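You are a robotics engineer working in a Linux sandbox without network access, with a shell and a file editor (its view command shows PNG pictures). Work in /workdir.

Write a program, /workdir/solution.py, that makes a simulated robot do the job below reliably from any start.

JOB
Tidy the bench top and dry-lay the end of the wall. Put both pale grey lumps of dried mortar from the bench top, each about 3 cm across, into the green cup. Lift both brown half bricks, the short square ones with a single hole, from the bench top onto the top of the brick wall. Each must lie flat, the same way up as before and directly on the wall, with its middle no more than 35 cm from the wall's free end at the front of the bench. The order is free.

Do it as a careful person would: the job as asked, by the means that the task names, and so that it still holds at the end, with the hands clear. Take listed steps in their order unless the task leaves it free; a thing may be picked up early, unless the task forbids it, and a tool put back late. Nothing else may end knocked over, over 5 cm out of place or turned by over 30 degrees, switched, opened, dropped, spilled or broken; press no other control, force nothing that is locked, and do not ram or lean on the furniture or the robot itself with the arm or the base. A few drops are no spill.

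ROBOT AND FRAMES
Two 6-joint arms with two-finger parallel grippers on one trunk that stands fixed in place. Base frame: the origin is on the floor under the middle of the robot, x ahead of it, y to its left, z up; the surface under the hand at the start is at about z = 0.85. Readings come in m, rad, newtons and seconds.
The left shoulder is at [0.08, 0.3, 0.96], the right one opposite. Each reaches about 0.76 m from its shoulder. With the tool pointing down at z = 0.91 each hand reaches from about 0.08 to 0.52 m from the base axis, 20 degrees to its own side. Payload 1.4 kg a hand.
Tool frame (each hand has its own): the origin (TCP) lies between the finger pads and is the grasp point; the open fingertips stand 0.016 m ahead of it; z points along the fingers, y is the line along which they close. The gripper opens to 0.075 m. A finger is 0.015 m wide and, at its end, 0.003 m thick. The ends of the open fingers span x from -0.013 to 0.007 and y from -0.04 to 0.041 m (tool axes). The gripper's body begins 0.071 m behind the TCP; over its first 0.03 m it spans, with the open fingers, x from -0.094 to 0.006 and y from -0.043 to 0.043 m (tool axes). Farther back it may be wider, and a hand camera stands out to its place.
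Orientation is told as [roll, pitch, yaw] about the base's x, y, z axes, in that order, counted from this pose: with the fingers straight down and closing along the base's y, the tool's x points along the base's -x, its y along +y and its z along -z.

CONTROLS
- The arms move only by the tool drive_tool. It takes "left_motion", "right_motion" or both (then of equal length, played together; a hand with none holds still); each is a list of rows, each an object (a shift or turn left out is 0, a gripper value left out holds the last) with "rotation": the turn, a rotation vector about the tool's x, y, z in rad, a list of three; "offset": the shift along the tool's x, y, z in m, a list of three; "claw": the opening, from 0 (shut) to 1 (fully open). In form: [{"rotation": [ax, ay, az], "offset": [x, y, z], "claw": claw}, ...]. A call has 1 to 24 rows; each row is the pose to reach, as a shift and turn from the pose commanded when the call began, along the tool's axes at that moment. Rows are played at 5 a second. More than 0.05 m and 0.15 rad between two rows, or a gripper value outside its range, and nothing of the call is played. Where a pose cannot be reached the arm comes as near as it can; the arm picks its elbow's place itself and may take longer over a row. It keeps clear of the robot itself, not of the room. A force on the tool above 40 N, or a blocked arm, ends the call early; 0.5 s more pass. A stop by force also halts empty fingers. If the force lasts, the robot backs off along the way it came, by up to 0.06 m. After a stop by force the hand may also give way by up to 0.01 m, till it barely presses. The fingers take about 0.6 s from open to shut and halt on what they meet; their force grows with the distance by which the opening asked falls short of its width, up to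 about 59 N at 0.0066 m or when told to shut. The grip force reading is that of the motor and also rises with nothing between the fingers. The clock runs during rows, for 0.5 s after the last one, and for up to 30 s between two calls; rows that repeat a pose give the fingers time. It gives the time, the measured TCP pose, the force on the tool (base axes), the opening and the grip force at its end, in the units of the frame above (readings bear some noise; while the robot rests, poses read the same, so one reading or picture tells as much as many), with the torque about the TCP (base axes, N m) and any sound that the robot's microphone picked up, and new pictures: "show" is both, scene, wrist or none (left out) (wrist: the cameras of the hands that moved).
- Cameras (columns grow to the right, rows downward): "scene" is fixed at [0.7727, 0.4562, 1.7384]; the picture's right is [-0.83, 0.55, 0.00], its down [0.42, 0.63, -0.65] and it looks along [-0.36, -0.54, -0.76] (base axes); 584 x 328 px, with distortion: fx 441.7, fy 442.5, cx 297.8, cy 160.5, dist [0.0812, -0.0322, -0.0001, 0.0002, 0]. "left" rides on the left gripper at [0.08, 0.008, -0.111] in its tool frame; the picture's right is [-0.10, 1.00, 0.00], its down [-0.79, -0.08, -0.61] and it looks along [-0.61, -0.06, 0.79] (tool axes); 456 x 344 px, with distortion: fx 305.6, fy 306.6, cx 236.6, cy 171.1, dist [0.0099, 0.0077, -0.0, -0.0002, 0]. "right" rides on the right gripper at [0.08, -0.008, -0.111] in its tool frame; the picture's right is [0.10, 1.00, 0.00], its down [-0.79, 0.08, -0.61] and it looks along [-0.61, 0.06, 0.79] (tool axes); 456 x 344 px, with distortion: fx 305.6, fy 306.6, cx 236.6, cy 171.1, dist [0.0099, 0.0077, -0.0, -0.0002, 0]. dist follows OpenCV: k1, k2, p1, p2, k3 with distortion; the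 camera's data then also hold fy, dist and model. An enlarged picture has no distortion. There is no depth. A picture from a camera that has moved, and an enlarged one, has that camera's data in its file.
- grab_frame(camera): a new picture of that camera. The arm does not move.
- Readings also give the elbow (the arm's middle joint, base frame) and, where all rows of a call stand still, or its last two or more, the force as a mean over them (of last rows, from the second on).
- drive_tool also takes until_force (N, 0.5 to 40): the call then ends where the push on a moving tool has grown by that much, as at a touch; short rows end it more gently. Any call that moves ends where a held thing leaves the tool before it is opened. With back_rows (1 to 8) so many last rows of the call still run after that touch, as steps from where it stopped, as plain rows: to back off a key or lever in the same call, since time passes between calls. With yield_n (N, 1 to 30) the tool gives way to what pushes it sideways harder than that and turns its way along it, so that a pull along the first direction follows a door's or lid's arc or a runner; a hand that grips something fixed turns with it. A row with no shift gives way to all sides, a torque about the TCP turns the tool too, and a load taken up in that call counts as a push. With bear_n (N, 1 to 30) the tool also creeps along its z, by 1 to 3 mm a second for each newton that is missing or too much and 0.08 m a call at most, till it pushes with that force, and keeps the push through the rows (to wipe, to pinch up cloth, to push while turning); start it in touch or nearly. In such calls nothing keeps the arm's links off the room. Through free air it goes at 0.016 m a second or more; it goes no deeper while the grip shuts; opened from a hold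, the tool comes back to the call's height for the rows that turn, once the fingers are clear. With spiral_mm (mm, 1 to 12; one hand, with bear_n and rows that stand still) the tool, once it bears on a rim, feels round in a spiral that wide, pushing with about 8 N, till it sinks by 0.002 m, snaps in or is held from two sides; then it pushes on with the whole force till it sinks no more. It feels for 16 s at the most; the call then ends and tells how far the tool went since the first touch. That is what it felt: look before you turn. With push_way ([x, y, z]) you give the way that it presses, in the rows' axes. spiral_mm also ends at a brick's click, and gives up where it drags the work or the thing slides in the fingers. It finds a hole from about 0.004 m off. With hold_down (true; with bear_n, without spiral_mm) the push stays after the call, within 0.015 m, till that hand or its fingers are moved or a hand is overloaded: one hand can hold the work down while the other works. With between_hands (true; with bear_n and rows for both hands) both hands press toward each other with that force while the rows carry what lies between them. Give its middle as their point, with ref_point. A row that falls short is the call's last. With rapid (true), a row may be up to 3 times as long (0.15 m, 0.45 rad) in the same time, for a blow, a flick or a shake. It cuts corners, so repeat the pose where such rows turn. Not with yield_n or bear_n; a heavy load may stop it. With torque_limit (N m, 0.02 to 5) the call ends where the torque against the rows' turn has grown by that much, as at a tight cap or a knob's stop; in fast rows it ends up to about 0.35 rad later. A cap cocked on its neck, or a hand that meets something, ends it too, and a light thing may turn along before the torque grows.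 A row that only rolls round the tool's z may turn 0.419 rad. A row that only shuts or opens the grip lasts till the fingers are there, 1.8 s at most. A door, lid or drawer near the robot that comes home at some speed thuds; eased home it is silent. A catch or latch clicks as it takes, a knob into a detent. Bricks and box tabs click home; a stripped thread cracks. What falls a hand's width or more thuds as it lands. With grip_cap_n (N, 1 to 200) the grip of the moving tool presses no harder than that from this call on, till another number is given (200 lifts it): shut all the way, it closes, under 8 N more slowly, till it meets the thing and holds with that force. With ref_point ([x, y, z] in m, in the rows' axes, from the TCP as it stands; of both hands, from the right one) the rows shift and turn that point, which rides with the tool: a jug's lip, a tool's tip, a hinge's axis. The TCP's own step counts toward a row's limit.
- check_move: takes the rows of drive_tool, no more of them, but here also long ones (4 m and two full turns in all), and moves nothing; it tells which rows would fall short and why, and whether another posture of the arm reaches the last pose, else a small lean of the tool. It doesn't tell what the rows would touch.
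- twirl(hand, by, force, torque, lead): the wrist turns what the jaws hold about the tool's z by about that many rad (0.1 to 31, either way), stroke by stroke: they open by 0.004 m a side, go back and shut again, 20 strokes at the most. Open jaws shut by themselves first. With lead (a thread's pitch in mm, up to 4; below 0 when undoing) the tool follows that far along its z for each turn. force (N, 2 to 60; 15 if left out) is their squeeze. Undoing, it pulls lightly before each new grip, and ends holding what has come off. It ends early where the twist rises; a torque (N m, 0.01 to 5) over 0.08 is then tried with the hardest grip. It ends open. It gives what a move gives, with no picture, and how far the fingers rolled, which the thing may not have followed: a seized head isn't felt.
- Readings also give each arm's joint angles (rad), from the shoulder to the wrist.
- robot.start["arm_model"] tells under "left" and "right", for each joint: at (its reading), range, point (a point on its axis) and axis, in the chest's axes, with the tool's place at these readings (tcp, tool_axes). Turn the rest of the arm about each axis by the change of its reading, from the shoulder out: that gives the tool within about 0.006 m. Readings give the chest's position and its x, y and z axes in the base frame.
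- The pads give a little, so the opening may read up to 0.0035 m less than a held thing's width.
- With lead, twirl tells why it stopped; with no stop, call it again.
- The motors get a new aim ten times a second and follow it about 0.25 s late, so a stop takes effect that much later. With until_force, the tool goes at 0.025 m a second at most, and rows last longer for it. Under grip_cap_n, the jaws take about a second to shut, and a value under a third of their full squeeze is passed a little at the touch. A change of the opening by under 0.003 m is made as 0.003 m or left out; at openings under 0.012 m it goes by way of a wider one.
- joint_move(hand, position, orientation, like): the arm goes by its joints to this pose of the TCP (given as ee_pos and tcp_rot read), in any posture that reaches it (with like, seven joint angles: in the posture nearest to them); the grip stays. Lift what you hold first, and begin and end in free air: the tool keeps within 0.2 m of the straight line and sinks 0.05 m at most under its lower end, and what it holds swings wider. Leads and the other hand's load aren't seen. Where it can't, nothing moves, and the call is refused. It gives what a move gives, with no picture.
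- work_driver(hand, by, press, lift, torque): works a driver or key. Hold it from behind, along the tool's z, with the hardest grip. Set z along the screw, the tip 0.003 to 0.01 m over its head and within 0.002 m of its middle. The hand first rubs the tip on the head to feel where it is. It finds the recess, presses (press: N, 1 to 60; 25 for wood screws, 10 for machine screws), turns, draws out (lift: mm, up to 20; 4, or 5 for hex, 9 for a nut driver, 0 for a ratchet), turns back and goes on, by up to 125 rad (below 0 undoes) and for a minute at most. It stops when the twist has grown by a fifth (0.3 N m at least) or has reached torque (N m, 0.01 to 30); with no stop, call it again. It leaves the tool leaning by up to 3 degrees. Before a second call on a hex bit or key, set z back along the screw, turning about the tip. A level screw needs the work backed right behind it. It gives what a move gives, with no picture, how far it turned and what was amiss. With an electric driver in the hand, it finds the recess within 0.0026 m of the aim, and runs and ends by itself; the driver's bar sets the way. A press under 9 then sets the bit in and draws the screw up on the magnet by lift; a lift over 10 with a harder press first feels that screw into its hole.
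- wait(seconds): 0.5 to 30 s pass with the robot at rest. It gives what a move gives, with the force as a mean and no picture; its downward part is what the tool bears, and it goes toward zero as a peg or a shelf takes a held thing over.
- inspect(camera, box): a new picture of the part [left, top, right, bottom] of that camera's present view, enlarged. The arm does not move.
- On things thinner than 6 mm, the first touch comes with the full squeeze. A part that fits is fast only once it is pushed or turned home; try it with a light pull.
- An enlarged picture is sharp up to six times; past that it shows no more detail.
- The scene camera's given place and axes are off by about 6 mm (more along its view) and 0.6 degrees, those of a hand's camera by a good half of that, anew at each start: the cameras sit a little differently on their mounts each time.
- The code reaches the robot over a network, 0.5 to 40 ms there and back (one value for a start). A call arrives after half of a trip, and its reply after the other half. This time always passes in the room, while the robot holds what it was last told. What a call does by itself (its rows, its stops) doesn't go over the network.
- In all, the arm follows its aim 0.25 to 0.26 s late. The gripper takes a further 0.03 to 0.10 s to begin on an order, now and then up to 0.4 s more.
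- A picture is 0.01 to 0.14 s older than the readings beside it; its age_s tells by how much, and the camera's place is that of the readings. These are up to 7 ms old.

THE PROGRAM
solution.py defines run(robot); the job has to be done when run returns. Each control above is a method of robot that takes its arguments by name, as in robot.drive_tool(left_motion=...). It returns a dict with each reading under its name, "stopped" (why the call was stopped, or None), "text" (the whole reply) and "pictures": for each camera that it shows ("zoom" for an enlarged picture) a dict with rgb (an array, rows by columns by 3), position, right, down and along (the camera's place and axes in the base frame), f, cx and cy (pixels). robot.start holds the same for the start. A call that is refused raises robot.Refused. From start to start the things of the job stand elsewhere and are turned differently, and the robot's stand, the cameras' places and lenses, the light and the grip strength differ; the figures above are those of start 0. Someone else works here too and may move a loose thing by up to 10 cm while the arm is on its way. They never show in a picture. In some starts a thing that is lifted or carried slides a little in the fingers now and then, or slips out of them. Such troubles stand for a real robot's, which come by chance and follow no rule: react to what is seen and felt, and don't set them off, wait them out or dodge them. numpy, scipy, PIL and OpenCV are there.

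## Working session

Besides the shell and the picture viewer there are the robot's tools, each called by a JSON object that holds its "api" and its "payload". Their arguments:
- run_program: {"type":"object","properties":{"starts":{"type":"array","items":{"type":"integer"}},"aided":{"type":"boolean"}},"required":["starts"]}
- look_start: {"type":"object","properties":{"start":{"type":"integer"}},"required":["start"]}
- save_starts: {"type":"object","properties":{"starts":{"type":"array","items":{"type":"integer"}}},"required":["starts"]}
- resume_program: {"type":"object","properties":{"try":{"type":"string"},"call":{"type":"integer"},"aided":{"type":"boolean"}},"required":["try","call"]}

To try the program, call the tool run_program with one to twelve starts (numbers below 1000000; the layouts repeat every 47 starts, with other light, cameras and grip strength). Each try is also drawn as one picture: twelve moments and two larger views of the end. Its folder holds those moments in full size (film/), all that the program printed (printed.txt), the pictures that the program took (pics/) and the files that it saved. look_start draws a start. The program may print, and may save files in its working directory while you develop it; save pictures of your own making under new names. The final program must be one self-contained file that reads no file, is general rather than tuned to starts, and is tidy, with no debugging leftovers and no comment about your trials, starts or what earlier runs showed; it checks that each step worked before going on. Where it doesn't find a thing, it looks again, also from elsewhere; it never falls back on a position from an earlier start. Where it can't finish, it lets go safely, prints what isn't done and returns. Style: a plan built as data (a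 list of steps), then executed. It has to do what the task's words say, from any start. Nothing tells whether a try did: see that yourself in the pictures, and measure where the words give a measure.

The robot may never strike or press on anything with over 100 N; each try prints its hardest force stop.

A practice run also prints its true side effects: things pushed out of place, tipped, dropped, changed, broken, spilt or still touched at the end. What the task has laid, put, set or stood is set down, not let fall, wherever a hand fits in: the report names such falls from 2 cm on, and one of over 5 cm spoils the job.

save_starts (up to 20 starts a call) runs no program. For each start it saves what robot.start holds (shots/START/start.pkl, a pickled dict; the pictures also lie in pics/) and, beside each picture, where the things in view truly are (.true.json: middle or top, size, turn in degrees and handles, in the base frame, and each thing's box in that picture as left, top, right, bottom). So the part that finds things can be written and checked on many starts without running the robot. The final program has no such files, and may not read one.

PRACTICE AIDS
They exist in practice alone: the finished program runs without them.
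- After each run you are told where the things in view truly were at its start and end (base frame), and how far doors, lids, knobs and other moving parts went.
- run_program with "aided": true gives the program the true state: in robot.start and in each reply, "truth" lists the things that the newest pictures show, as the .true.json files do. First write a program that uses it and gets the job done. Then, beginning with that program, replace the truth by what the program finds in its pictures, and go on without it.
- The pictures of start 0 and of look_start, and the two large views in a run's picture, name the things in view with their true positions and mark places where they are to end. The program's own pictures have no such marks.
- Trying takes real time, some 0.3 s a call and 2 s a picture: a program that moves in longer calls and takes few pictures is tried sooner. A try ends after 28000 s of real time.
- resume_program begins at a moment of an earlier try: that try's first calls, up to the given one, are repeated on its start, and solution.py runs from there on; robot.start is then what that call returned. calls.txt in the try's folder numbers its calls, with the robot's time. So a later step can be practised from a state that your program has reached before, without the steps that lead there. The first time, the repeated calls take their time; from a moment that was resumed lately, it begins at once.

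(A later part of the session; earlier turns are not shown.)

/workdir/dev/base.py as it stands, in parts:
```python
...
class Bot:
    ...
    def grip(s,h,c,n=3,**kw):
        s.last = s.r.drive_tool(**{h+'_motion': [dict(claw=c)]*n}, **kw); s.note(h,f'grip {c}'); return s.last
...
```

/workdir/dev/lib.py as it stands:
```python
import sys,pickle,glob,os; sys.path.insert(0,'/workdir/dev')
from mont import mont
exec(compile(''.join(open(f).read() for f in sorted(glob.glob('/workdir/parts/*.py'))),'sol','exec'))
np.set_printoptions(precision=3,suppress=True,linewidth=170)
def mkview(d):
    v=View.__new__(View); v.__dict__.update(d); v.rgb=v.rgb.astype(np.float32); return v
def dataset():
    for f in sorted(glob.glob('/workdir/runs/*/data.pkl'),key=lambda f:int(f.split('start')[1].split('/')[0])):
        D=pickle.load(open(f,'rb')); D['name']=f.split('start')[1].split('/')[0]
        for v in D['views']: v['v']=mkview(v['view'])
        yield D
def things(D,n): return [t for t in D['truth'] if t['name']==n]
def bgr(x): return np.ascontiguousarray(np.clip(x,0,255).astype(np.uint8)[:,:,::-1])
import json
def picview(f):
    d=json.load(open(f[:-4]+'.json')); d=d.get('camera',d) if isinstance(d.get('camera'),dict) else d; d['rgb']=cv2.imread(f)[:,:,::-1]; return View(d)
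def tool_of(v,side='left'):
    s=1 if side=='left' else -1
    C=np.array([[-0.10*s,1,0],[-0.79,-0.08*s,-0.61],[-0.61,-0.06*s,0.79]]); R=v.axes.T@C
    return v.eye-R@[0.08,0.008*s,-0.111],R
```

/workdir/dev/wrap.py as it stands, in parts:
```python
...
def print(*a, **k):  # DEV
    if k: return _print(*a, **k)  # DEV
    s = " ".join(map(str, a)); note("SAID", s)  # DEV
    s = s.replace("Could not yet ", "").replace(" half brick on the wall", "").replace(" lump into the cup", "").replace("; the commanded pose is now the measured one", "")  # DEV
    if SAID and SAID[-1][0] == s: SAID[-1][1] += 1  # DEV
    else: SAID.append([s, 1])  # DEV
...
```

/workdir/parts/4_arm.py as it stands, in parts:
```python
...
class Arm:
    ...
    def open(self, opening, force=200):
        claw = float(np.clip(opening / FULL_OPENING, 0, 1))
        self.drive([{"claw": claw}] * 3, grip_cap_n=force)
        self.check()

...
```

```bash
cd /workdir && cat > dev/g5.py <<'E'
import pickle,glob,sys,numpy as np,collections
R=[]
for f in sorted(sum([glob.glob(f'runs/{r}_*/grip.pkl') for r in sys.argv[1:]],[])):
    for r in pickle.load(open(f,'rb')):
        r['s']=f.split('start')[1].split('/')[0]; f_=r.get('fail','')
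        r['out']='ok' if not f_ else 'stall' if 'closed to' in f_ and int(f_.split('closed to ')[1].split()[0])>39 else 'empty' if 'closed to' in f_ else ('late' if r.get('stage') else 'lift' if r['dbg'] and len(r['dbg'])>3 else 'pop') if 'left the' in f_ or 'lost' in f_ else 'other'
        h=r['h']; Fm=np.array([[np.cos(h),np.sin(h)],[-np.sin(h),np.cos(h)]]); r['Fm']=Fm
        r['d']=(Fm@(np.array(r['t1']['centre'])-r['t0']['centre'])[:2]*1e3).round() if 't1' in r else None
        R.append(r)
for k in ('lean','fw','F','press','size','s','landings'):
    print(k,{v:dict(collections.Counter(r['out'] for r in R if r[k]==v)) for v in sorted(set(r[k].item() if hasattr(r[k],'item') else r[k] for r in R))})
for r in R:
    if r['out']!='ok':
        d=r['dbg']; print(r['s'],r['size'],'lean',r['lean'],'fw',r['fw'],'F',r['F'],'P',r['press'],r['out'],r['d'], d and f"seen {d[0]*1e3:.0f} err {(d[1]*1e3).round()}", d and len(d)>3 and f"w {d[3]*1e3:.0f} slide {(r['Fm']@(d[4]-d[2])[:2]*1e3).round()}", r['fail'][:60] if r['out']=='other' else '')
for size in (.027,.034):
    A=np.array([(r['dbg'][0],r['dbg'][3],r['w2'],r['dbg'][3]/r['dbg'][0]/10,r['dbg'][3]-r['w2'],*(r['Fm']@(r['dbg'][4]-r['dbg'][2])[:2])) for r in R if r['out']=='ok' and r['size']==size])*1e3
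    print(size,'seen w w2 ratio creep slide'); print(np.percentile(A,[0,5,25,50,75,95,100],axis=0).round(1).T)
E
python3 dev/g5.py 021
```

```text
lean {0.3: {'ok': 23, 'pop': 1}, 0.45: {'ok': 33, 'late': 1, 'empty': 6, 'lift': 4, 'other': 3}, 0.6: {'lift': 10, 'ok': 24, 'empty': 10, 'other': 4}, 0.75: {'ok': 75, 'late': 1, 'other': 14, 'empty': 8, 'lift': 15, 'pop': 2}}
fw {0.0: {'ok': 52, 'late': 2, 'other': 8, 'lift': 10, 'empty': 10, 'pop': 1}, 0.003: {'ok': 48, 'lift': 9, 'pop': 1, 'empty': 9, 'other': 5}, 0.006: {'ok': 55, 'empty': 5, 'lift': 10, 'other': 8, 'pop': 1}}
F {7.0: {'lift': 15, 'ok': 37, 'empty': 11, 'other': 6}, 12.0: {'ok': 62, 'other': 6, 'lift': 8, 'late': 1, 'empty': 6, 'pop': 2}, 20.0: {'ok': 56, 'late': 1, 'lift': 6, 'empty': 7, 'other': 9, 'pop': 1}}
press {1.5: {'ok': 90, 'late': 1, 'lift': 12, 'empty': 11, 'other': 10, 'pop': 2}, 4.0: {'ok': 65, 'other': 11, 'empty': 13, 'lift': 17, 'late': 1, 'pop': 1}}
size {0.027: {'ok': 74, 'late': 2, 'lift': 16, 'empty': 15, 'other': 5, 'pop': 2}, 0.034: {'other': 16, 'ok': 81, 'empty': 9, 'lift': 13, 'pop': 1}}
s {'0': {'ok': 20, 'late': 1, 'lift': 3, 'other': 1, 'empty': 1}, '1': {'ok': 22, 'lift': 2, 'late': 1, 'empty': 1}, '10': {'ok': 22, 'empty': 1, 'lift': 3}, '14': {'ok': 23, 'empty': 1, 'lift': 2}, '19': {'empty': 6, 'other': 4, 'pop': 2, 'lift': 8, 'ok': 6}, '21': {'ok': 24, 'lift': 1, 'pop': 1}, '25': {'empty': 10, 'lift': 5, 'other': 6, 'ok': 5}, '26': {'ok': 1, 'lift': 1, 'other': 6, 'empty': 4}, '3': {'ok': 10, 'other': 3, 'lift': 1}, '60': {'lift': 3, 'ok': 22, 'other': 1}}
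landings {0: {'other': 9}, 1: {'ok': 23, 'other': 10, 'pop': 1, 'lift': 4, 'empty': 5}, 2: {'ok': 75, 'lift': 13, 'late': 1, 'empty': 8, 'other': 1}, 3: {'late': 1, 'ok': 49, 'empty': 9, 'lift': 9, 'pop': 2, 'other': 1}, 4: {'ok': 8, 'lift': 3, 'empty': 2}}
0 0.027 lean 0.75 fw 0.0 F 20.0 P 1.5 late [-29.   6.] seen 22 err [-1. -2.] w 20 slide [-1. -0.] 
0 0.027 lean 0.6 fw 0.003 F 7.0 P 1.5 lift [-20. -20.] seen 22 err [1. 1.] w 16 slide [-1.  0.] 
0 0.034 lean 0.75 fw 0.0 F 12.0 P 4.0 other [0. 0.] None None stopped in row 6 (left hand): the force on the tool passed i
0 0.034 lean 0.75 fw 0.006 F 7.0 P 4.0 empty [-17.  -8.] seen 29 err [-0. -3.] False 
0 0.034 lean 0.75 fw 0.003 F 12.0 P 4.0 lift [-15.   1.] seen 30 err [-0. -1.] w 21 slide [ 0. -3.] 
0 0.034 lean 0.75 fw 0.0 F 7.0 P 4.0 lift [-11.   4.] seen 29 err [0. 2.] w 22 slide [-1. -1.] 
1 0.027 lean 0.75 fw 0.006 F 7.0 P 1.5 lift [-11.  -4.] seen 24 err [1. 0.] w 18 slide [-1. -2.] 
1 0.027 lean 0.45 fw 0.0 F 12.0 P 4.0 late [-15.  47.] seen 21 err [-1. -0.] w 22 slide [-2. -4.] 
1 0.027 lean 0.75 fw 0.006 F 7.0 P 4.0 lift [-15.  -0.] seen 28 err [-6.  2.] w 15 slide [-1. -4.] 
1 0.027 lean 0.6 fw 0.006 F 7.0 P 4.0 empty [-11.  -5.] seen 27 err [-2.  0.] False 
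10 0.027 lean 0.6 fw 0.0 F 7.0 P 1.5 empty [18. -1.] seen 25 err [-2. -0.] False 
10 0.034 lean 0.75 fw 0.006 F 7.0 P 1.5 lift [-18. -10.] seen 26 err [-2. -2.] w 16 slide [1. 0.] 
10 0.034 lean 0.75 fw 0.003 F 7.0 P 4.0 lift [-13.  -8.] seen 27 err [-1. -1.] w 24 slide [-1. -4.] 
10 0.034 lean 0.75 fw 0.006 F 12.0 P 1.5 lift [-12.  -4.] seen 28 err [1. 2.] w 17 slide [ 0. -0.] 
14 0.027 lean 0.6 fw 0.006 F 12.0 P 4.0 empty [-12.  -5.] seen 26 err [ 1. -2.] False 
14 0.027 lean 0.6 fw 0.0 F 20.0 P 1.5 lift [1. 1.] seen 22 err [-2. -2.] w 20 slide [-1. -0.] 
14 0.027 lean 0.6 fw 0.0 F 12.0 P 1.5 lift [-1.  1.] seen 22 err [-1. -1.] w 20 slide [-1.  0.] 
19 0.027 lean 0.45 fw 0.0 F 20.0 P 4.0 empty [17.  4.] seen 24 err [-2. -2.] False 
19 0.027 lean 0.45 fw 0.0 F 7.0 P 4.0 empty [17. -3.] seen 23 err [-2.  0.] False 
19 0.027 lean 0.75 fw 0.0 F 7.0 P 1.5 other [0. 0.] None None the lump is not between the fingers
19 0.027 lean 0.3 fw 0.003 F 12.0 P 4.0 pop [18. -8.] seen 21 err [-1.  1.] False 
19 0.027 lean 0.75 fw 0.0 F 20.0 P 4.0 other [0. 0.] None None the lump is not between the fingers
19 0.027 lean 0.75 fw 0.003 F 12.0 P 4.0 lift [ 3. -7.] seen 22 err [-0. -1.] w 21 slide [-1. -4.] 
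19 0.027 lean 0.75 fw 0.006 F 7.0 P 4.0 other [0. 0.] None None the hand's camera does not show the lump
19 0.027 lean 0.75 fw 0.0 F 20.0 P 1.5 empty [9. 0.] seen 20 err [-1.  1.] False 
19 0.027 lean 0.75 fw 0.0 F 12.0 P 1.5 other [0. 0.] None None the lump is not between the fingers
19 0.027 lean 0.45 fw 0.006 F 7.0 P 1.5 lift [ 0. -1.] seen 19 err [-2. -0.] w 18 slide [-1. -1.] 
19 0.027 lean 0.75 fw 0.006 F 20.0 P 1.5 empty [17.  3.] seen 23 err [-2. -1.] False 
19 0.027 lean 0.6 fw 0.0 F 12.0 P 1.5 empty [10. -1.] seen 21 err [-1. -2.] False 
19 0.027 lean 0.75 fw 0.0 F 12.0 P 1.5 empty [9. 0.] seen 22 err [-0. -3.] False 
19 0.027 lean 0.6 fw 0.006 F 20.0 P 4.0 lift [1. 0.] seen 22 err [ 1. -0.] w 21 slide [-1. -1.] 
19 0.034 lean 0.6 fw 0.0 F 7.0 P 1.5 lift [ 6. -2.] seen 29 err [ 0. -0.] w 18 slide [-1.  0.] 
19 0.034 lean 0.75 fw 0.0 F 12.0 P 1.5 pop [16.  0.] seen 31 err [-1. -1.] False 
19 0.034 lean 0.75 fw 0.0 F 7.0 P 1.5 lift [ 4. -0.] seen 24 err [-1. -1.] w 19 slide [0. 0.] 
19 0.034 lean 0.75 fw 0.0 F 12.0 P 4.0 lift [5. 6.] seen 28 err [-2.  3.] w 16 slide [-2.  5.] 
19 0.034 lean 0.45 fw 0.0 F 7.0 P 1.5 lift [1. 1.] seen 25 err [-1. -2.] w 20 slide [-2.  4.] 
19 0.034 lean 0.75 fw 0.0 F 7.0 P 4.0 lift [ 3. -9.] seen 26 err [2. 2.] w 24 slide [-1. -4.] 
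21 0.027 lean 0.45 fw 0.0 F 12.0 P 4.0 lift [ 3. -1.] seen 21 err [-1. -1.] w 20 slide [-1. -2.] 
21 0.027 lean 0.75 fw 0.006 F 20.0 P 1.5 pop [-10.   3.] seen 27 err [-0.  1.] False 
25 0.027 lean 0.45 fw 0.003 F 20.0 P 1.5 empty [19. -5.] seen 24 err [-1.  1.] False 
25 0.027 lean 0.6 fw 0.003 F 7.0 P 4.0 lift [20. 29.] seen 21 err [1. 1.] w 20 slide [-1. -3.] 
25 0.027 lean 0.75 fw 0.0 F 12.0 P 1.5 other [0. 0.] None None the hand's camera does not show the lump
25 0.027 lean 0.75 fw 0.003 F 12.0 P 4.0 empty [-15.   5.] seen 26 err [ 8. -2.] False 
25 0.027 lean 0.6 fw 0.003 F 12.0 P 4.0 lift [4. 0.] seen 20 err [-1.  3.] w 17 slide [-1. -1.] 
25 0.027 lean 0.45 fw 0.003 F 12.0 P 4.0 lift [-0. -2.] seen 19 err [-1.  0.] w 17 slide [-1. -0.] 
25 0.027 lean 0.6 fw 0.0 F 7.0 P 1.5 empty [16. -2.] seen 23 err [ 1. -1.] False 
25 0.027 lean 0.6 fw 0.003 F 7.0 P 1.5 empty [13. -8.] seen 23 err [-1.  2.] False 
25 0.027 lean 0.6 fw 0.003 F 7.0 P 4.0 empty [16. -5.] seen 26 err [-1. -1.] False 
25 0.027 lean 0.6 fw 0.0 F 20.0 P 1.5 empty [27. -0.] seen 22 err [-2.  1.] False 
25 0.027 lean 0.75 fw 0.003 F 7.0 P 1.5 lift [ 1. -5.] seen 21 err [-0. -1.] w 19 slide [-1.  1.] 
25 0.034 lean 0.75 fw 0.006 F 20.0 P 1.5 other [0. 0.] None None the hand's camera does not show the lump
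25 0.034 lean 0.75 fw 0.003 F 7.0 P 4.0 empty [11. -5.] seen 29 err [ 0. -3.] False 
25 0.034 lean 0.6 fw 0.0 F 7.0 P 4.0 empty [14.  4.] seen 30 err [-1. -1.] False 
25 0.034 lean 0.75 fw 0.006 F 20.0 P 4.0 other [0. 0.] None None the looks at it do not agree
25 0.034 lean 0.75 fw 0.006 F 7.0 P 1.5 other [0. 0.] None None the hand's camera does not show the lump
25 0.034 lean 0.75 fw 0.003 F 20.0 P 1.5 other [0. 0.] None None the lump is not between the fingers
25 0.034 lean 0.75 fw 0.006 F 20.0 P 4.0 lift [5. 2.] seen 30 err [-2. -1.] w 19 slide [-2.  5.] 
25 0.034 lean 0.75 fw 0.003 F 20.0 P 4.0 empty [15. -1.] seen 29 err [ 1. -1.] False 
25 0.034 lean 0.75 fw 0.0 F 7.0 P 4.0 empty [ 6. -3.] seen 29 err [-1. -1.] False 
25 0.034 lean 0.75 fw 0.003 F 7.0 P 4.0 other [0. 0.] None None the hand's camera does not show the lump
26 0.034 lean 0.6 fw 0.006 F 7.0 P 4.0 lift [ -6. -33.] seen 30 err [ 2. -1.] w 29 slide [-1. -0.] 
26 0.034 lean 0.45 fw 0.006 F 12.0 P 4.0 other [0. 0.] None None the hand's camera does not show the lump
26 0.034 lean 0.45 fw 0.003 F 20.0 P 1.5 empty [0. 0.] seen 37 err [ 2. -1.] False 
26 0.034 lean 0.45 fw 0.0 F 20.0 P 4.0 other [0. 0.] None None the lump is not between the fingers
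26 0.034 lean 0.45 fw 0.0 F 20.0 P 4.0 other [0. 0.] None None the hand's camera does not show the lump
26 0.034 lean 0.45 fw 0.006 F 7.0 P 4.0 empty [0. 0.] seen 19 err [3. 2.] False 
26 0.034 lean 0.6 fw 0.003 F 7.0 P 4.0 other [0. 0.] None None the hand's camera does not show the lump
26 0.034 lean 0.6 fw 0.003 F 12.0 P 1.5 empty [0. 0.] seen 28 err [ 0. -2.] False 
26 0.034 lean 0.6 fw 0.006 F 20.0 P 4.0 other [0. 0.] None None the hand's camera does not show the lump
26 0.034 lean 0.6 fw 0.006 F 20.0 P 1.5 other [0. 0.] None None the hand's camera does not show the lump
26 0.034 lean 0.45 fw 0.003 F 12.0 P 4.0 empty [0. 0.] seen 31 err [0. 1.] False 
3 0.034 lean 0.75 fw 0.003 F 20.0 P 1.5 other [0. 0.] None None the lump is not between the fingers
3 0.034 lean 0.75 fw 0.0 F 12.0 P 1.5 other [0. 0.] None None the lump is not between the fingers
3 0.034 lean 0.75 fw 0.006 F 12.0 P 1.5 other [0. 0.] None None the lump is not between the fingers
3 0.034 lean 0.6 fw 0.006 F 7.0 P 4.0 lift [-6.  4.] seen 28 err [-2.  0.] w 26 slide [-1.  2.] 
60 0.027 lean 0.6 fw 0.0 F 20.0 P 1.5 lift [ 4. -8.] seen 26 err [-1.  0.] w 20 slide [-1. -4.] 
60 0.027 lean 0.75 fw 0.006 F 20.0 P 4.0 lift [-17. -11.] seen 24 err [0. 2.] w 18 slide [-1. -8.] 
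60 0.027 lean 0.75 fw 0.003 F 20.0 P 4.0 lift [-18. -14.] seen 24 err [-1.  1.] w 19 slide [-1. -8.] 
60 0.034 lean 0.6 fw 0.003 F 7.0 P 4.0 other [0. 0.] None None the hand's camera does not show the lump
0.027 seen w w2 ratio creep slide
[[ 1.930e+01  1.990e+01  2.060e+01  2.170e+01  2.290e+01  2.440e+01
   2.930e+01]
 [ 1.800e+01  1.830e+01  1.920e+01  2.100e+01  2.160e+01  2.210e+01
   2.660e+01]
 [ 1.800e+01  1.830e+01  1.920e+01  2.060e+01  2.150e+01  2.210e+01
   2.660e+01]
 [ 7.970e+01  8.580e+01  9.110e+01  9.400e+01  9.640e+01  9.920e+01
   1.045e+02]
 [ 0.000e+00  0.000e+00  0.000e+00  0.000e+00  0.000e+00  4.000e-01
   2.400e+00]
 [-2.600e+00 -1.900e+00 -1.200e+00 -9.000e-01 -6.000e-01 -0.000e+00
   3.000e-01]
 [-8.000e+00 -4.700e+00 -2.500e+00 -1.200e+00  1.000e-01  1.700e+00
   3.700e+00]]
0.034 seen w w2 ratio creep slide
[[ 22.1  24.   25.6  26.6  28.   31.5  36.4]
 [ 20.6  22.2  23.8  24.3  24.8  28.   32.3]
 [ 17.3  21.2  23.2  23.9  24.8  27.2  32.3]
 [ 71.9  76.3  87.9  91.4  94.5  99.6 109.7]
 [  0.    0.    0.    0.    0.8   2.    3.7]
 [ -1.9  -1.6  -1.2  -0.8  -0.3   0.    1.4]
 [ -4.5  -3.6  -1.6  -0.6   0.3   2.5   7.1]]
```

```bash
cd /workdir && cat dev/g2.py | cut -c1-240; grep -B3 -A1 'force on the tool' runs/021_start0/notes.txt | grep -v '^look' | cut -c1-150
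```

```text
exec(open('/workdir/dev/lib.py').read())
import re
from multiprocessing import Pool
def nums(s): return np.array([float(x) for x in s.replace(',',' ').split()])
def tips(v,opening):
    p,R=tool_of(v); out=[]
    g=v.rgb.mean(axis=2)
    for sd in (-1,1):
        e=v.pixels(p+R@[0.006,sd*(opening/2+0.0015),0.016]); x0,y0=int(e[0])-22,int(e[1])-22
        w=g[y0:y0+50,x0:x0+45]; lo,hi=np.percentile(w,5),np.percentile(w[:12],50)
        m=(w<lo+0.35*(hi-lo)).astype(np.uint8); n,lab=cv2.connectedComponents(m)
        l=np.bincount(lab[-1][lab[-1]>0]).argmax(); ys,xs=np.nonzero(lab==l); t=ys<=ys.min()+1
        out.append(np.array([xs[t].mean()+x0,ys.min()+y0])-e)
    return np.array(out)
def work(d):
    G=[l.split() for l in open(d+'/grip.txt')]; N=open(d+'/notes.txt').read().split('\n')
    P=sorted(glob.glob(d+'/pics/*_left.png'),key=lambda f:int(os.path.basename(f).split('_')[0]))
    T=[tool_of(picview(f))[0] for f in P]; j=1; k=0; last=None; out=[]; looks=[]; tp=[]
    for line in N:
        m=re.search(r'left \d+ goal \[(.*?)\] miss \[(.*?)\] w (\S+)',line)
        if m:
            goal=nums(m[1]); pose=goal+nums(m[2])/1000; w=float(m[3])
            if abs(goal[2]-0.92)<1e-6 and looks:
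                if last and k<len(G): out.append(dict(last,g=G[k]))
                k+=1; last=None; looks=[]
        if line.startswith('look'):
            while j<len(T) and length(T[j]-pose[:3])>0.002: j+=1
            if j==len(T): break
            looks.append((P[j],pose,w)); j+=1
        if line.startswith('close'):
            a=re.findall(r'\[(.*?)\]',line); last=dict(pic=looks[-1][0],hover=looks[-2][0],pose=pose,w=w,lump=nums(a[0]),tri=nums(a[1]))
    for r in out:
        try: tp.append(tips(picview(r['hover']),r['w']))
        except Exception: pass
    tp=np.array(tp); print(d,len(out),len(G),np.median(tp,0).ravel(),np.std(tp,0).ravel())
    for r in out: r['tp']=np.median(tp,0).mean(0); r['s']=d.split('start')[1]
    return out
if __name__=='__main__':
    R=sum(Pool(8).map(work,[os.path.dirname(f) for f in glob.glob(f'/workdir/runs/{sys.argv[1]}_*/grip.txt')]),[])
    pickle.dump(R,open(f'/workdir/dev/grip{sys.argv[1]}.pkl','wb'))
    left 2 goal [ 0.5163 -0.1267  0.9108 -0.1763  0.75  ] miss [-4.  3. -2.  0. -1.] w 0.062 F [-3.4, 3.0, -0.2]  
spotted [ 0.5217 -0.1263  0.859 ] -0.2115 mapped [ 0.504 -0.114  0.859]
    left 6 goal [ 0.5155 -0.1252  0.8738 -0.1763  0.75  ] miss [ -0.  -1.   3.  -7. -14.] w 0.062 F [2.8, -3.3, 0.8] stopped in row 6 (left hand): the
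    left 3 goal [ 0.5151 -0.1259  0.8763 -0.183   0.736 ] miss [0. 0. 0. 0. 0.] w 0.062 F [3.8, -3.1, 0.9]  
```

```bash
cd /workdir && wc -l parts/*.py && cat parts/1_head.py parts/2_shapes.py parts/3_kin.py
```

```text
   79 parts/1_head.py
  103 parts/2_shapes.py
   65 parts/3_kin.py
  177 parts/4_arm.py
  100 parts/5_view.py
  324 parts/6_find.py
  186 parts/7_plan.py
  323 parts/8_job.py
 1357 total
"""Lay two half bricks on the end of a wall and put two mortar lumps into a cup.

The scene camera maps the bench, and a hand's camera corrects the aim before each
contact. A half brick is wider than the gripper opens, so the right hand pinches it
between its hole and one side. The left hand sets the lumps down inside the cup.

A pose is (x, y, z, heading, lean): the fingers always close along a level line,
heading turns the hand about the vertical, and lean tips it forward from straight down.
"""
from collections import namedtuple
from dataclasses import dataclass, replace
from functools import cached_property, partial
from itertools import combinations, product

import cv2
import numpy as np
from scipy.ndimage import gaussian_filter1d, map_coordinates, maximum_filter
from scipy.optimize import differential_evolution, least_squares
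from scipy.spatial.transform import Rotation

# The things of the job (m, N).
BENCH_Z = 0.85
BRICK_HALF, BRICK_HEIGHT, BRICK_WEIGHT = 0.046, 0.057, 8.3
BRICK_TOP = BENCH_Z + BRICK_HEIGHT
HOLE_WIDTH = 0.0345
WALL_TOP, LAYING_SPAN = BENCH_Z + 0.044, 0.35
LAID_TOP = WALL_TOP + BRICK_HEIGHT
CUP_HEIGHT, CUP_FLOOR = 0.085, 0.007
CUP_RIM_RADIUS, CUP_BORE_RADIUS, CUP_FOOT_RADIUS = 0.0505, 0.047, 0.0395
LUMP_Z = BENCH_Z + 0.009
WORK_AREA = np.array([[0.24, -0.60], [0.84, 0.46]])

# The robot (m, rad, N m / rad).
SHOULDER = {"left": np.array([0.06, 0.3, 0.96]), "right": np.array([0.06, -0.3, 0.96])}
JOINT_AXES = np.eye(3)[[2, 1, 1, 1, 0, 2]]
LINKS = np.array([[0.02, 0, 0], [0, 0, 0.264], [-0.06, 0, 0.245], [0, 0, 0.0738],
                  [0, 0, 0], [0.044, 0, 0.1666]])
JOINT_LOW = np.array([-2.5, -1.5, 0.45, -1.53, -1.53, -2.05])
JOINT_HIGH = np.array([2.5, 2.0, 3.05, 1.53, 1.53, 2.05])
STIFFNESS = np.array([80.0, 80.0, 80.0, 10.0, 10.0, 10.0])
FULL_OPENING, EMPTY_OPENING = 0.075, 0.008
POINTING_DOWN = np.diag([-1.0, 1.0, -1.0])
PARKED = {"left": np.array([0.17, 0.47, 1.0, 1.0, 0.2]),
          "right": np.array([0.24, -0.28, 1.0, 0.1, 0.2])}
UP = np.array([0.0, 0.0, 1.0, 0.0, 0.0])

CAMERA_MOUNT, CAMERA_SLANT = np.array([0.08, 0.0, -0.111]), 0.66

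# How the work is done (m, N).
SLOTS = (0.185, 0.06, 0.305)
PINCH_ASIDE, PINCH_OPENING, PINCH_WIDTHS = 0.03, 0.053, (0.023, 0.038)
LUMP_OPENING, LUMP_SQUEEZE, LUMP_WIDTHS = 0.062, 20, (0.009, 0.040)
LIGHT_PRESS = 2.5
HOVER, CARRY_GAP, TRAVEL_Z = 0.045, 0.03, 1.0
EASY_REACH, FULL_REACH = 0.4, 0.71
AWKWARD, TRIES, PASSES = 0.3, 7, 1
LOOKOUTS = [("right", (0.30, -0.15, 1.10, 0.4, 0.3)), ("left", (0.30, 0.15, 1.10, -0.3, 0.3)),
            ("right", (0.30, -0.38, 1.10, -0.1, 0.3)), ("left", (0.30, 0.30, 1.10, 0.0, 0.2)),
            ("right", (0.46, -0.18, 1.06, 1.1, 0.35)), ("left", (0.46, 0.30, 1.06, -0.9, 0.35))]

# Pictures.
LIGHT, WARMTH, GREEN = range(3)
CELL = 0.002


DEBUG, NOTES = [], []  # DEV
def note(*a): NOTES.append(" ".join(str(np.round(x, 4)) if isinstance(x, (float, np.ndarray)) else str(x) for x in a))  # DEV
Choice = namedtuple("Choice", "cost route")
Sight = namedtuple("Sight", "eye point")


class Setback(Exception):
    """A step did not have the effect that it should have had."""


class Impasse(Setback):
    """A step cannot be done as things stand."""


# ---------------------------------------------------------------- shapes

def unit(angle):
    return np.stack([np.cos(angle), np.sin(angle)], axis=-1)


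def frame(angle):
    return unit(angle + np.array([0, np.pi / 2]))


def bearing(vector):
    return np.arctan2(vector[1], vector[0])


def length(vectors):
    return np.linalg.norm(vectors, axis=-1)


def apart(a, b):
    """The distance as seen from above."""
    return length(a[..., :2] - b[..., :2])


def at_level(xy, z):
    return np.concatenate([xy, np.full_like(xy[..., :1], z)], axis=-1)


def in_work_area(point, border=0.0):
    return bool(((WORK_AREA[0] + border < point[:2]) & (point[:2] < WORK_AREA[1] - border)).all())


def past_corner(a, b):
    """The signed distance from a corner, given those from its two faces."""
    return np.hypot(np.maximum(a, 0), np.maximum(b, 0)) + np.minimum(np.maximum(a, b), 0)


AROUND = unit(np.linspace(0, 2 * np.pi, 48, endpoint=False))


@dataclass(frozen=True, eq=False)
class Thing:
    """An upright, rounded box; its top is at its place, or that much above it."""
    place: np.ndarray
    yaw: float = 0.0
    half: tuple = (0.0, 0.0)
    radius: float = 0.0
    above: float = 0.0

    def side_gap(self, points):
        beyond = abs((points[..., :2] - self.place[:2]) @ frame(self.yaw).T) - self.half
        return past_corner(beyond[..., 0], beyond[..., 1]) - self.radius

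    def gap(self, points):
        return past_corner(self.side_gap(points), points[..., 2] - self.place[2] - self.above)

    def moved(self, shift):
        return replace(self, place=self.place + shift)


def half_brick(hole, yaw):
    return Thing(hole, yaw, (BRICK_HALF, BRICK_HALF))


@dataclass(frozen=True, eq=False)
class Wall:
    """The middle of the wall top's free end, and the way that the wall runs from there."""
    end: np.ndarray
    heading: float

    def point(self, along, aside=0.0, up=0.0):
        return self.end + np.r_[[along, aside] @ frame(self.heading), up]

    def locate(self, point):
        """How far along the wall the point is, and how far towards the bench."""
        return frame(self.heading) @ (point[:2] - self.end[:2])

    def obstacles(self):
        """The wall itself, and all that is behind it."""
        return [Thing(self.point(0.5), self.heading, (0.5, BRICK_HALF)),
                Thing(self.point(0.3, -0.2, 1.0), self.heading, (0.8, 0.11))]

    def has_bench_under(self, point):
        """Whether the point is well within the bench's front edge and the one by the wall."""
        return bool((self.locate(point) > (0.06, 0.17)).all())

    def is_under(self, point):
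        return abs(self.locate(point)[1]) < 0.06

    def free_slots(self, obstacles):
        """The half bricks as they could lie on the wall, the best place first."""
        slots = [half_brick(self.point(along, up=BRICK_HEIGHT), self.heading) for along in SLOTS]
        higher = [thing for thing in obstacles if thing.place[2] > WALL_TOP + BRICK_HEIGHT / 2]
        return [slot for slot in slots
                if all(thing.side_gap(slot.place) > BRICK_HALF + 0.01 for thing in higher)]

    def carries(self, brick):
        """Whether the brick lies on the wall's end as it should."""
        along, aside = self.locate(brick.place)
        askew = (brick.yaw - self.heading + np.pi / 4) % (np.pi / 2) - np.pi / 4
        return (0.03 < along < LAYING_SPAN - 0.02 and abs(aside) < 0.025 and abs(askew) < 0.35
                and abs(brick.place[2] - LAID_TOP) < 0.025)


# ---------------------------------------------------------------- kinematics

def tool_axes(pose):
    return Rotation.from_euler("ZY", pose[..., 3:5] * [1, -1]).as_matrix() @ POINTING_DOWN


def solve_joints(side, place, axes):
    """Joint angles for tool poses; beyond the reach the elbow comes out nearly straight."""
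    wrist = place - axes @ LINKS[5] - SHOULDER[side]
    swing = np.arctan2(wrist[..., 1], wrist[..., 0])
    local = Rotation.from_rotvec(-swing[..., None] * JOINT_AXES[0]).as_matrix() @ axes
    pitch = np.arctan2(local[..., 0, 2], local[..., 2, 2]) % (2 * np.pi)
    yaw = -np.arcsin(np.clip(local[..., 1, 2], -1, 1))
    roll = np.arctan2(local[..., 1, 0], local[..., 1, 1])
    out = length(wrist[..., :2]) - LINKS[0, 0] - LINKS[3, 2] * np.sin(pitch)
    rise = wrist[..., 2] - LINKS[3, 2] * np.cos(pitch)
    upper, fore = length(LINKS[1:3])
    stretch = (out**2 + rise**2 - upper**2 - fore**2) / (2 * upper * fore)
    bend = np.arccos(np.clip(stretch, -1, 0.98))
    lift = np.arctan2(out, rise) - np.arctan2(fore * np.sin(bend), upper + fore * np.cos(bend))
    elbow = bend - np.arctan2(LINKS[2, 0], LINKS[2, 2])
    return np.stack([swing, lift, elbow, pitch - lift - elbow, yaw, roll], axis=-1)


def joints_at(side, poses):
    return solve_joints(side, poses[..., :3], tool_axes(poses))


def reachable(side, poses, spare=1.0):
    """Which poses the arm reaches; spare keeps room for later corrections."""
    joints = joints_at(side, poses)
    margin = spare * np.array([0.1, 0.1, 0.28, 0.06, 0.1, 0.1])
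    return ((joints > JOINT_LOW + margin) & (joints < JOINT_HIGH - margin)).all(axis=-1)


def follow_chain(side, joints):
    """The tool's place and axes, and how fast each joint raises the tool."""
    place, axes, hinges = SHOULDER[side], np.eye(3), []
    for angle, axis, link in zip(joints, JOINT_AXES, LINKS):
        hinges.append((place, axes @ axis))
        axes = axes @ Rotation.from_rotvec(angle * axis).as_matrix()
        place = place + axes @ link
    return place, axes, np.array([np.cross(axis, place - at)[2] for at, axis in hinges])


def pose_distance(a, b):
    return np.maximum(length((a - b)[..., :3]), 0.3 * length((a - b)[..., 3:]))


def trace(corners, step):
    """Poses along the straight legs between the corners, the first one included."""
    poses = [corners[0]]
    for a, b in zip(corners, corners[1:]):
        poses.extend(np.linspace(a, b, int(pose_distance(a, b) / step) + 2)[1:])
    return np.array(poses)


def risen(side, pose):
    """The pose raised for travel, leaning more or drawn in where the reach asks for it."""
    inward = np.r_[SHOULDER[side][:2] - pose[:2], 0, 0, 0]
    change = [0, 0, 0, 0, 1.0] if pose[4] < 0.3 else 0.2 * inward / length(inward)
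    options = pose + UP * max(TRAVEL_Z - pose[2], 0) + np.outer(np.linspace(0, 1, 41), change)
    return options[np.argmax(reachable(side, options, spare=0.6))]
```

```bash
cd /workdir && cat parts/4_arm.py parts/5_view.py
```

```text
# ---------------------------------------------------------------- one arm

class Arm:
    """Drives one soft arm: aims above the goal by the sag under a load and trims out the rest."""

    def __init__(self, robot, side):
        self.robot, self.side, self.reading = robot, side, robot.start
        self.load, self.taken_at, self.view = 0.0, None, None
        self.take_stock()

    @property
    def place(self):
        return np.array(self.reading[self.side + "_ee_pos"])

    @property
    def axes(self):
        turn = Rotation.from_euler("xyz", self.reading[self.side + "_tcp_rot"])
        return turn.as_matrix() @ POINTING_DOWN

    @property
    def pose(self):
        _, pitch, yaw = self.reading[self.side + "_tcp_rot"]
        return np.r_[self.place, yaw, -pitch]

    @property
    def opening(self):
        return self.reading[self.side + "_grip_width"]

    def sag(self, joints, load):
        return load * follow_chain(self.side, joints)[2] / STIFFNESS

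    def take_stock(self):
        """Start afresh from where the arm is."""
        joints = solve_joints(self.side, self.place, self.axes)
        self.command = joints + self.sag(joints, self.load)
        self.goal, self.trim = self.pose, joints - joints_at(self.side, self.pose)

    def drive(self, rows, **options):
        self.reading = self.robot.drive_tool(**{self.side + "_motion": rows}, **options)
        self.nrows = len(rows)  # DEV
        [(note("LEANT", x), print("LEANT", x, self.goal.round(3))) for x in self.reading["text"].split("\n") if "leant" in x]  # DEV

    def check(self):
        """Make sure that the last motion ran to its end, and that nothing has left the hand."""
        note("   ", self.side, self.nrows, "goal", self.goal, "miss", ((self.pose - self.goal) * 1000).round(), "w", self.opening, "F", self.reading[self.side + "_wrist_force"], self.reading["stopped"] or "", self.reading.get("sound") or "")  # DEV
        if self.reading["stopped"]:
            reason = self.reading["stopped"]
            self.reading = self.robot.wait(seconds=1.0)
            if self.opening < EMPTY_OPENING:
                self.load, self.taken_at = 0.0, None
            self.take_stock()
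            raise Setback(reason)
        if self.taken_at is not None and self.opening < EMPTY_OPENING:
            self.taken_at = None
            self.bear(0.0)
            raise Setback(f"the {self.side} hand has lost what it held")

    def play(self, poses, load=None, trim=None):
        """Pass through the poses, one a row, while load and trim change evenly to those given."""
        loads, trims = (np.linspace(now, now if then is None else then, len(poses) + 1)[1:]
                        for now, then in ((self.load, load), (self.trim, trim)))
        commands = trims + [joints + self.sag(joints, weight)
                            for joints, weight in zip(joints_at(self.side, poses), loads)]
        for first in range(0, len(poses), 24):
            origin, start_axes, _ = follow_chain(self.side, self.command)
            rows = []
            for command in commands[first:first + 24]:
                place, axes, _ = follow_chain(self.side, command)
                turn = Rotation.from_matrix(start_axes.T @ axes)
                rows.append({"offset": ((place - origin) @ start_axes).tolist(),
                             "rotation": turn.as_rotvec().tolist()})
            self.drive(rows)
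            last = first + len(rows) - 1
            self.command, self.goal = commands[last], poses[last]
            self.load, self.trim = loads[last], trims[last]
            self.check()

    def move(self, *corners, step=0.025, **changes):
        poses = trace([self.goal, *corners], step)
        self.play(np.vstack([poses[1:], poses[-1]]), **changes)

    def travel(self, pose):
        """Go to the pose, over the top of everything unless it is close by."""
        if pose_distance(self.goal, pose) < 0.025:
            self.move(pose, step=0.012)
        else:
            self.move(risen(self.side, self.goal), risen(self.side, pose), pose,
                      load=max(self.load, 0.0), trim=np.zeros(6))

    def bear(self, load):
        """Take up a load or hand it over to its support, without moving."""
        if load != self.load:
            self.play(np.tile(self.goal, (8, 1)), load)

    def relax(self, press=0.0):
        """Bring the command to where the arm is, so that it pushes straight down or not at all."""
        trim = solve_joints(self.side, self.place, self.axes) - joints_at(self.side, self.pose)
        self.play(np.linspace(self.goal, self.pose, 9)[1:], -press, trim)

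    def settle(self, within=0.002, rounds=6):
        """Trim the command until the tool is at its goal; gives the distance that is left."""
        for _ in range(rounds):
            if length(self.place - self.goal[:3]) < within:
                break
            miss = joints_at(self.side, self.goal) - solve_joints(self.side, self.place, self.axes)
            self.trim = np.clip(self.trim + np.clip(miss, -0.03, 0.03), -0.05, 0.05)
            self.play(np.tile(self.goal, (2, 1)))
        return length(self.place - self.goal[:3])

    def insert(self, pose):
        """Go down into a hole; a leaning finger enters short of its place, to miss the far rim."""
        trim, ahead = self.trim, np.r_[unit(pose[3]), 0, 0, 0]
        for seat in pose + np.outer([0.0, 0.007, -0.006], ahead):
            entry = seat - 0.006 * np.tan(pose[4]) * ahead
            self.move(entry + 0.027 * UP, step=0.008, trim=trim)
            self.settle(0.002, rounds=4)
            self.move(entry + 0.002 * UP, seat, step=0.005)
            if self.settle(0.002, rounds=4) < 0.007:
                return
        raise Setback("the finger did not go into the hole")

    def touch_down(self, pose):
        """Lower the fingertips until they rest; gives how far above the pose that is."""
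        self.move(pose + 0.008 * UP, step=0.008)
        heights = [np.inf, self.place[2]]
        for _ in range(9):
            self.move(self.goal - 0.0055 * UP)
            heights.append(self.place[2])
            if heights[-3] - heights[-1] < 0.0025 and heights[-1] - self.goal[2] > 0.01:
                self.relax(LIGHT_PRESS)
                return self.place[2] - pose[2]
        raise Setback("the fingertips did not meet the bench")

    def open(self, opening, force=200):
        claw = float(np.clip(opening / FULL_OPENING, 0, 1))
        self.drive([{"claw": claw}] * 3, grip_cap_n=force)
        self.check()

    def take(self, widths, force=200):
        self.open(0.0, force)
        if not widths[0] < self.opening < widths[1]:
            width = self.opening
            self.open(PINCH_OPENING)
            raise Setback(f"the fingers closed to {1000 * width:.0f} mm, which is no proper hold")
        self.taken_at = self.goal

    def let_go(self, opening):
        self.taken_at = None
        self.open(opening)

    def put_back(self):
        """Set down whatever is held where it was taken."""
        if self.taken_at is not None:
            self.travel(self.taken_at + CARRY_GAP * UP)
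            self.move(self.taken_at - 0.004 * UP, step=0.006)
            self.bear(0.0)
            self.relax()
            self.let_go(PINCH_OPENING)

    def park(self):
        """Rise clear of the bench and fold the arm out of the scene camera's way."""
        parked = PARKED[self.side]
        if pose_distance(self.goal, parked) < 1e-6:
            return
        self.travel(parked)
        turn = Rotation.from_matrix(tool_axes(parked) @ POINTING_DOWN)
        self.reading = self.robot.joint_move(hand=self.side, position=parked[:3].tolist(),
                                             orientation=turn.as_euler("xyz").tolist())
        self.command, self.trim = joints_at(self.side, parked), np.zeros(6)

    def look(self):
        reply = self.robot.grab_frame(camera=self.side)
        note("look", [(t["name"], t.get("centre")) for t in reply.get("truth", []) if t["name"] in ("half brick", "mortar dropping", "mixing cup")])  # DEV
        self.view = View(reply["pictures"][self.side])
        return self.view


# ---------------------------------------------------------------- cameras

class View:
    """A picture together with the geometry of the camera that took it."""

    def __init__(self, picture):
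        self.rgb = np.asarray(picture["rgb"], np.float32)
        self.size = np.array(self.rgb.shape[1::-1])
        self.eye = np.array(picture["position"])
        self.axes = np.array([picture["right"], picture["down"], picture["along"]])
        self.focal = np.array([picture["f"], picture.get("fy", picture["f"])])
        self.centre = np.array([picture["cx"], picture["cy"]])
        self.k1, self.k2 = picture.get("dist", (0.0, 0.0))[:2]

    @cached_property
    def tones(self):
        """Logarithms of brightness, of red against blue (warmth) and of green against both."""
        red, green, blue = cv2.split(np.log(cv2.GaussianBlur(self.rgb, (0, 0), 0.8) + 6))
        return np.dstack([(red + green + blue) / 3, red - blue, green - (red + blue) / 2])

    @cached_property
    def bench_tone(self):
        """The tones of the bench top and the bricks: the warmer part of what is in view."""
        _, tones, seen = self.from_above(BENCH_Z, cell=0.006)
        tones = tones[seen & (tones[..., LIGHT] > np.median(self.tones[..., LIGHT]) - 0.2)]
        if len(tones) < 10:
            tones = self.tones.reshape(-1, 3)
        return np.median(tones[tones[:, WARMTH] >= np.percentile(tones[:, WARMTH], 85) - 0.15], 0)

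    def tones_at(self, points):
        return sample(self.tones, self.pixels(points))

    def from_above(self, z, cell=CELL):
        """The work area at one level: the cells' places, their tones and which are in view."""
        grid = np.stack(np.meshgrid(*(np.arange(*span, cell) for span in WORK_AREA.T)), axis=-1)
        pixels = self.pixels(at_level(grid, z))
        return grid, sample(self.tones, pixels), self.shows(pixels)

    def bulge(self, xy):
        r2 = np.minimum((xy**2).sum(axis=-1, keepdims=True), 1.5)
        return 1 + self.k1 * r2 + self.k2 * r2**2

    def pixels(self, points):
        local = (points - self.eye) @ self.axes.T
        xy = local[..., :2] / np.maximum(local[..., 2:], 1e-3)
        return xy * self.bulge(xy) * self.focal + self.centre

    def rays(self, pixels):
        xy = seen = (np.asarray(pixels, float) - self.centre) / self.focal
        for _ in range(4):
            xy = seen / self.bulge(xy)
        return xy @ self.axes[:2] + self.axes[2]

    def on_level(self, pixels, z):
        rays = self.rays(pixels)
        return self.eye + rays * (z - self.eye[2]) / np.minimum(rays[..., 2:], -1e-3)

    def shows(self, pixels, border=1):
        return ((pixels >= border) & (pixels < self.size - 1 - border)).all(axis=-1)

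    def pixels_per_metre(self, point):
        return self.focal[0] / max((point - self.eye) @ self.axes[2], 1e-3)


def sample(image, pixels):
    if image.ndim == 3:
        return np.stack([sample(image[..., c], pixels) for c in range(image.shape[2])], axis=-1)
    return map_coordinates(image, [pixels[..., 1], pixels[..., 0]], order=1, mode="nearest")


def scene_mosaic(robot):
    """The scene camera's view of the work area, put together from enlarged pictures."""
    scene = View(robot.start["pictures"]["scene"])
    grid = np.stack(np.meshgrid(*np.linspace(*WORK_AREA, 25).T), axis=-1).reshape(-1, 2)
    needed = scene.pixels(at_level(grid, BENCH_Z + 0.04))
    needed = needed[scene.shows(needed)]
    middle = np.r_[WORK_AREA.mean(axis=0), BENCH_Z]
    zoom = np.clip(720 / scene.pixels_per_metre(middle), 1.9, 4)
    tile = scene.size / zoom
    low = np.clip(needed.min(axis=0) - 8, 0, scene.size - tile)
    high = np.clip(needed.max(axis=0) + 8, low + tile, scene.size)
    counts = np.ceil((high - low - tile) / (tile - 4) - 1e-6).astype(int) + 1
    canvas = np.zeros((*np.ceil((high - low) * zoom).astype(int)[::-1], 3), np.float32)
    focal, centre = scene.focal[0] * zoom, (scene.centre - low) * zoom
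    for corner in product(*(np.linspace(*span) for span in zip(low, high - tile, counts))):
        if ((needed >= corner) & (needed <= corner + tile)).all(axis=1).any():
            box = np.r_[corner, corner + tile].round().astype(int).tolist()
            part = View(robot.inspect(camera="scene", box=box)["pictures"]["zoom"])
            plain = scene.rgb[box[1]:box[3], box[0]:box[2]]
            shrunk = cv2.resize(part.rgb, plain.shape[1::-1], interpolation=cv2.INTER_AREA)
            exposure = np.median((plain + 1) / (shrunk + 1), axis=(0, 1))
            scale = focal / part.focal
            warp = np.c_[np.diag(scale), centre - scale * part.centre]
            cv2.warpAffine(part.rgb * exposure, warp, canvas.shape[1::-1], canvas,
                           borderMode=cv2.BORDER_TRANSPARENT)
    right, down, along = scene.axes
    return View({"rgb": canvas, "position": scene.eye, "right": right, "down": down,
                 "along": along, "f": focal, "cx": centre[0], "cy": centre[1]})
```

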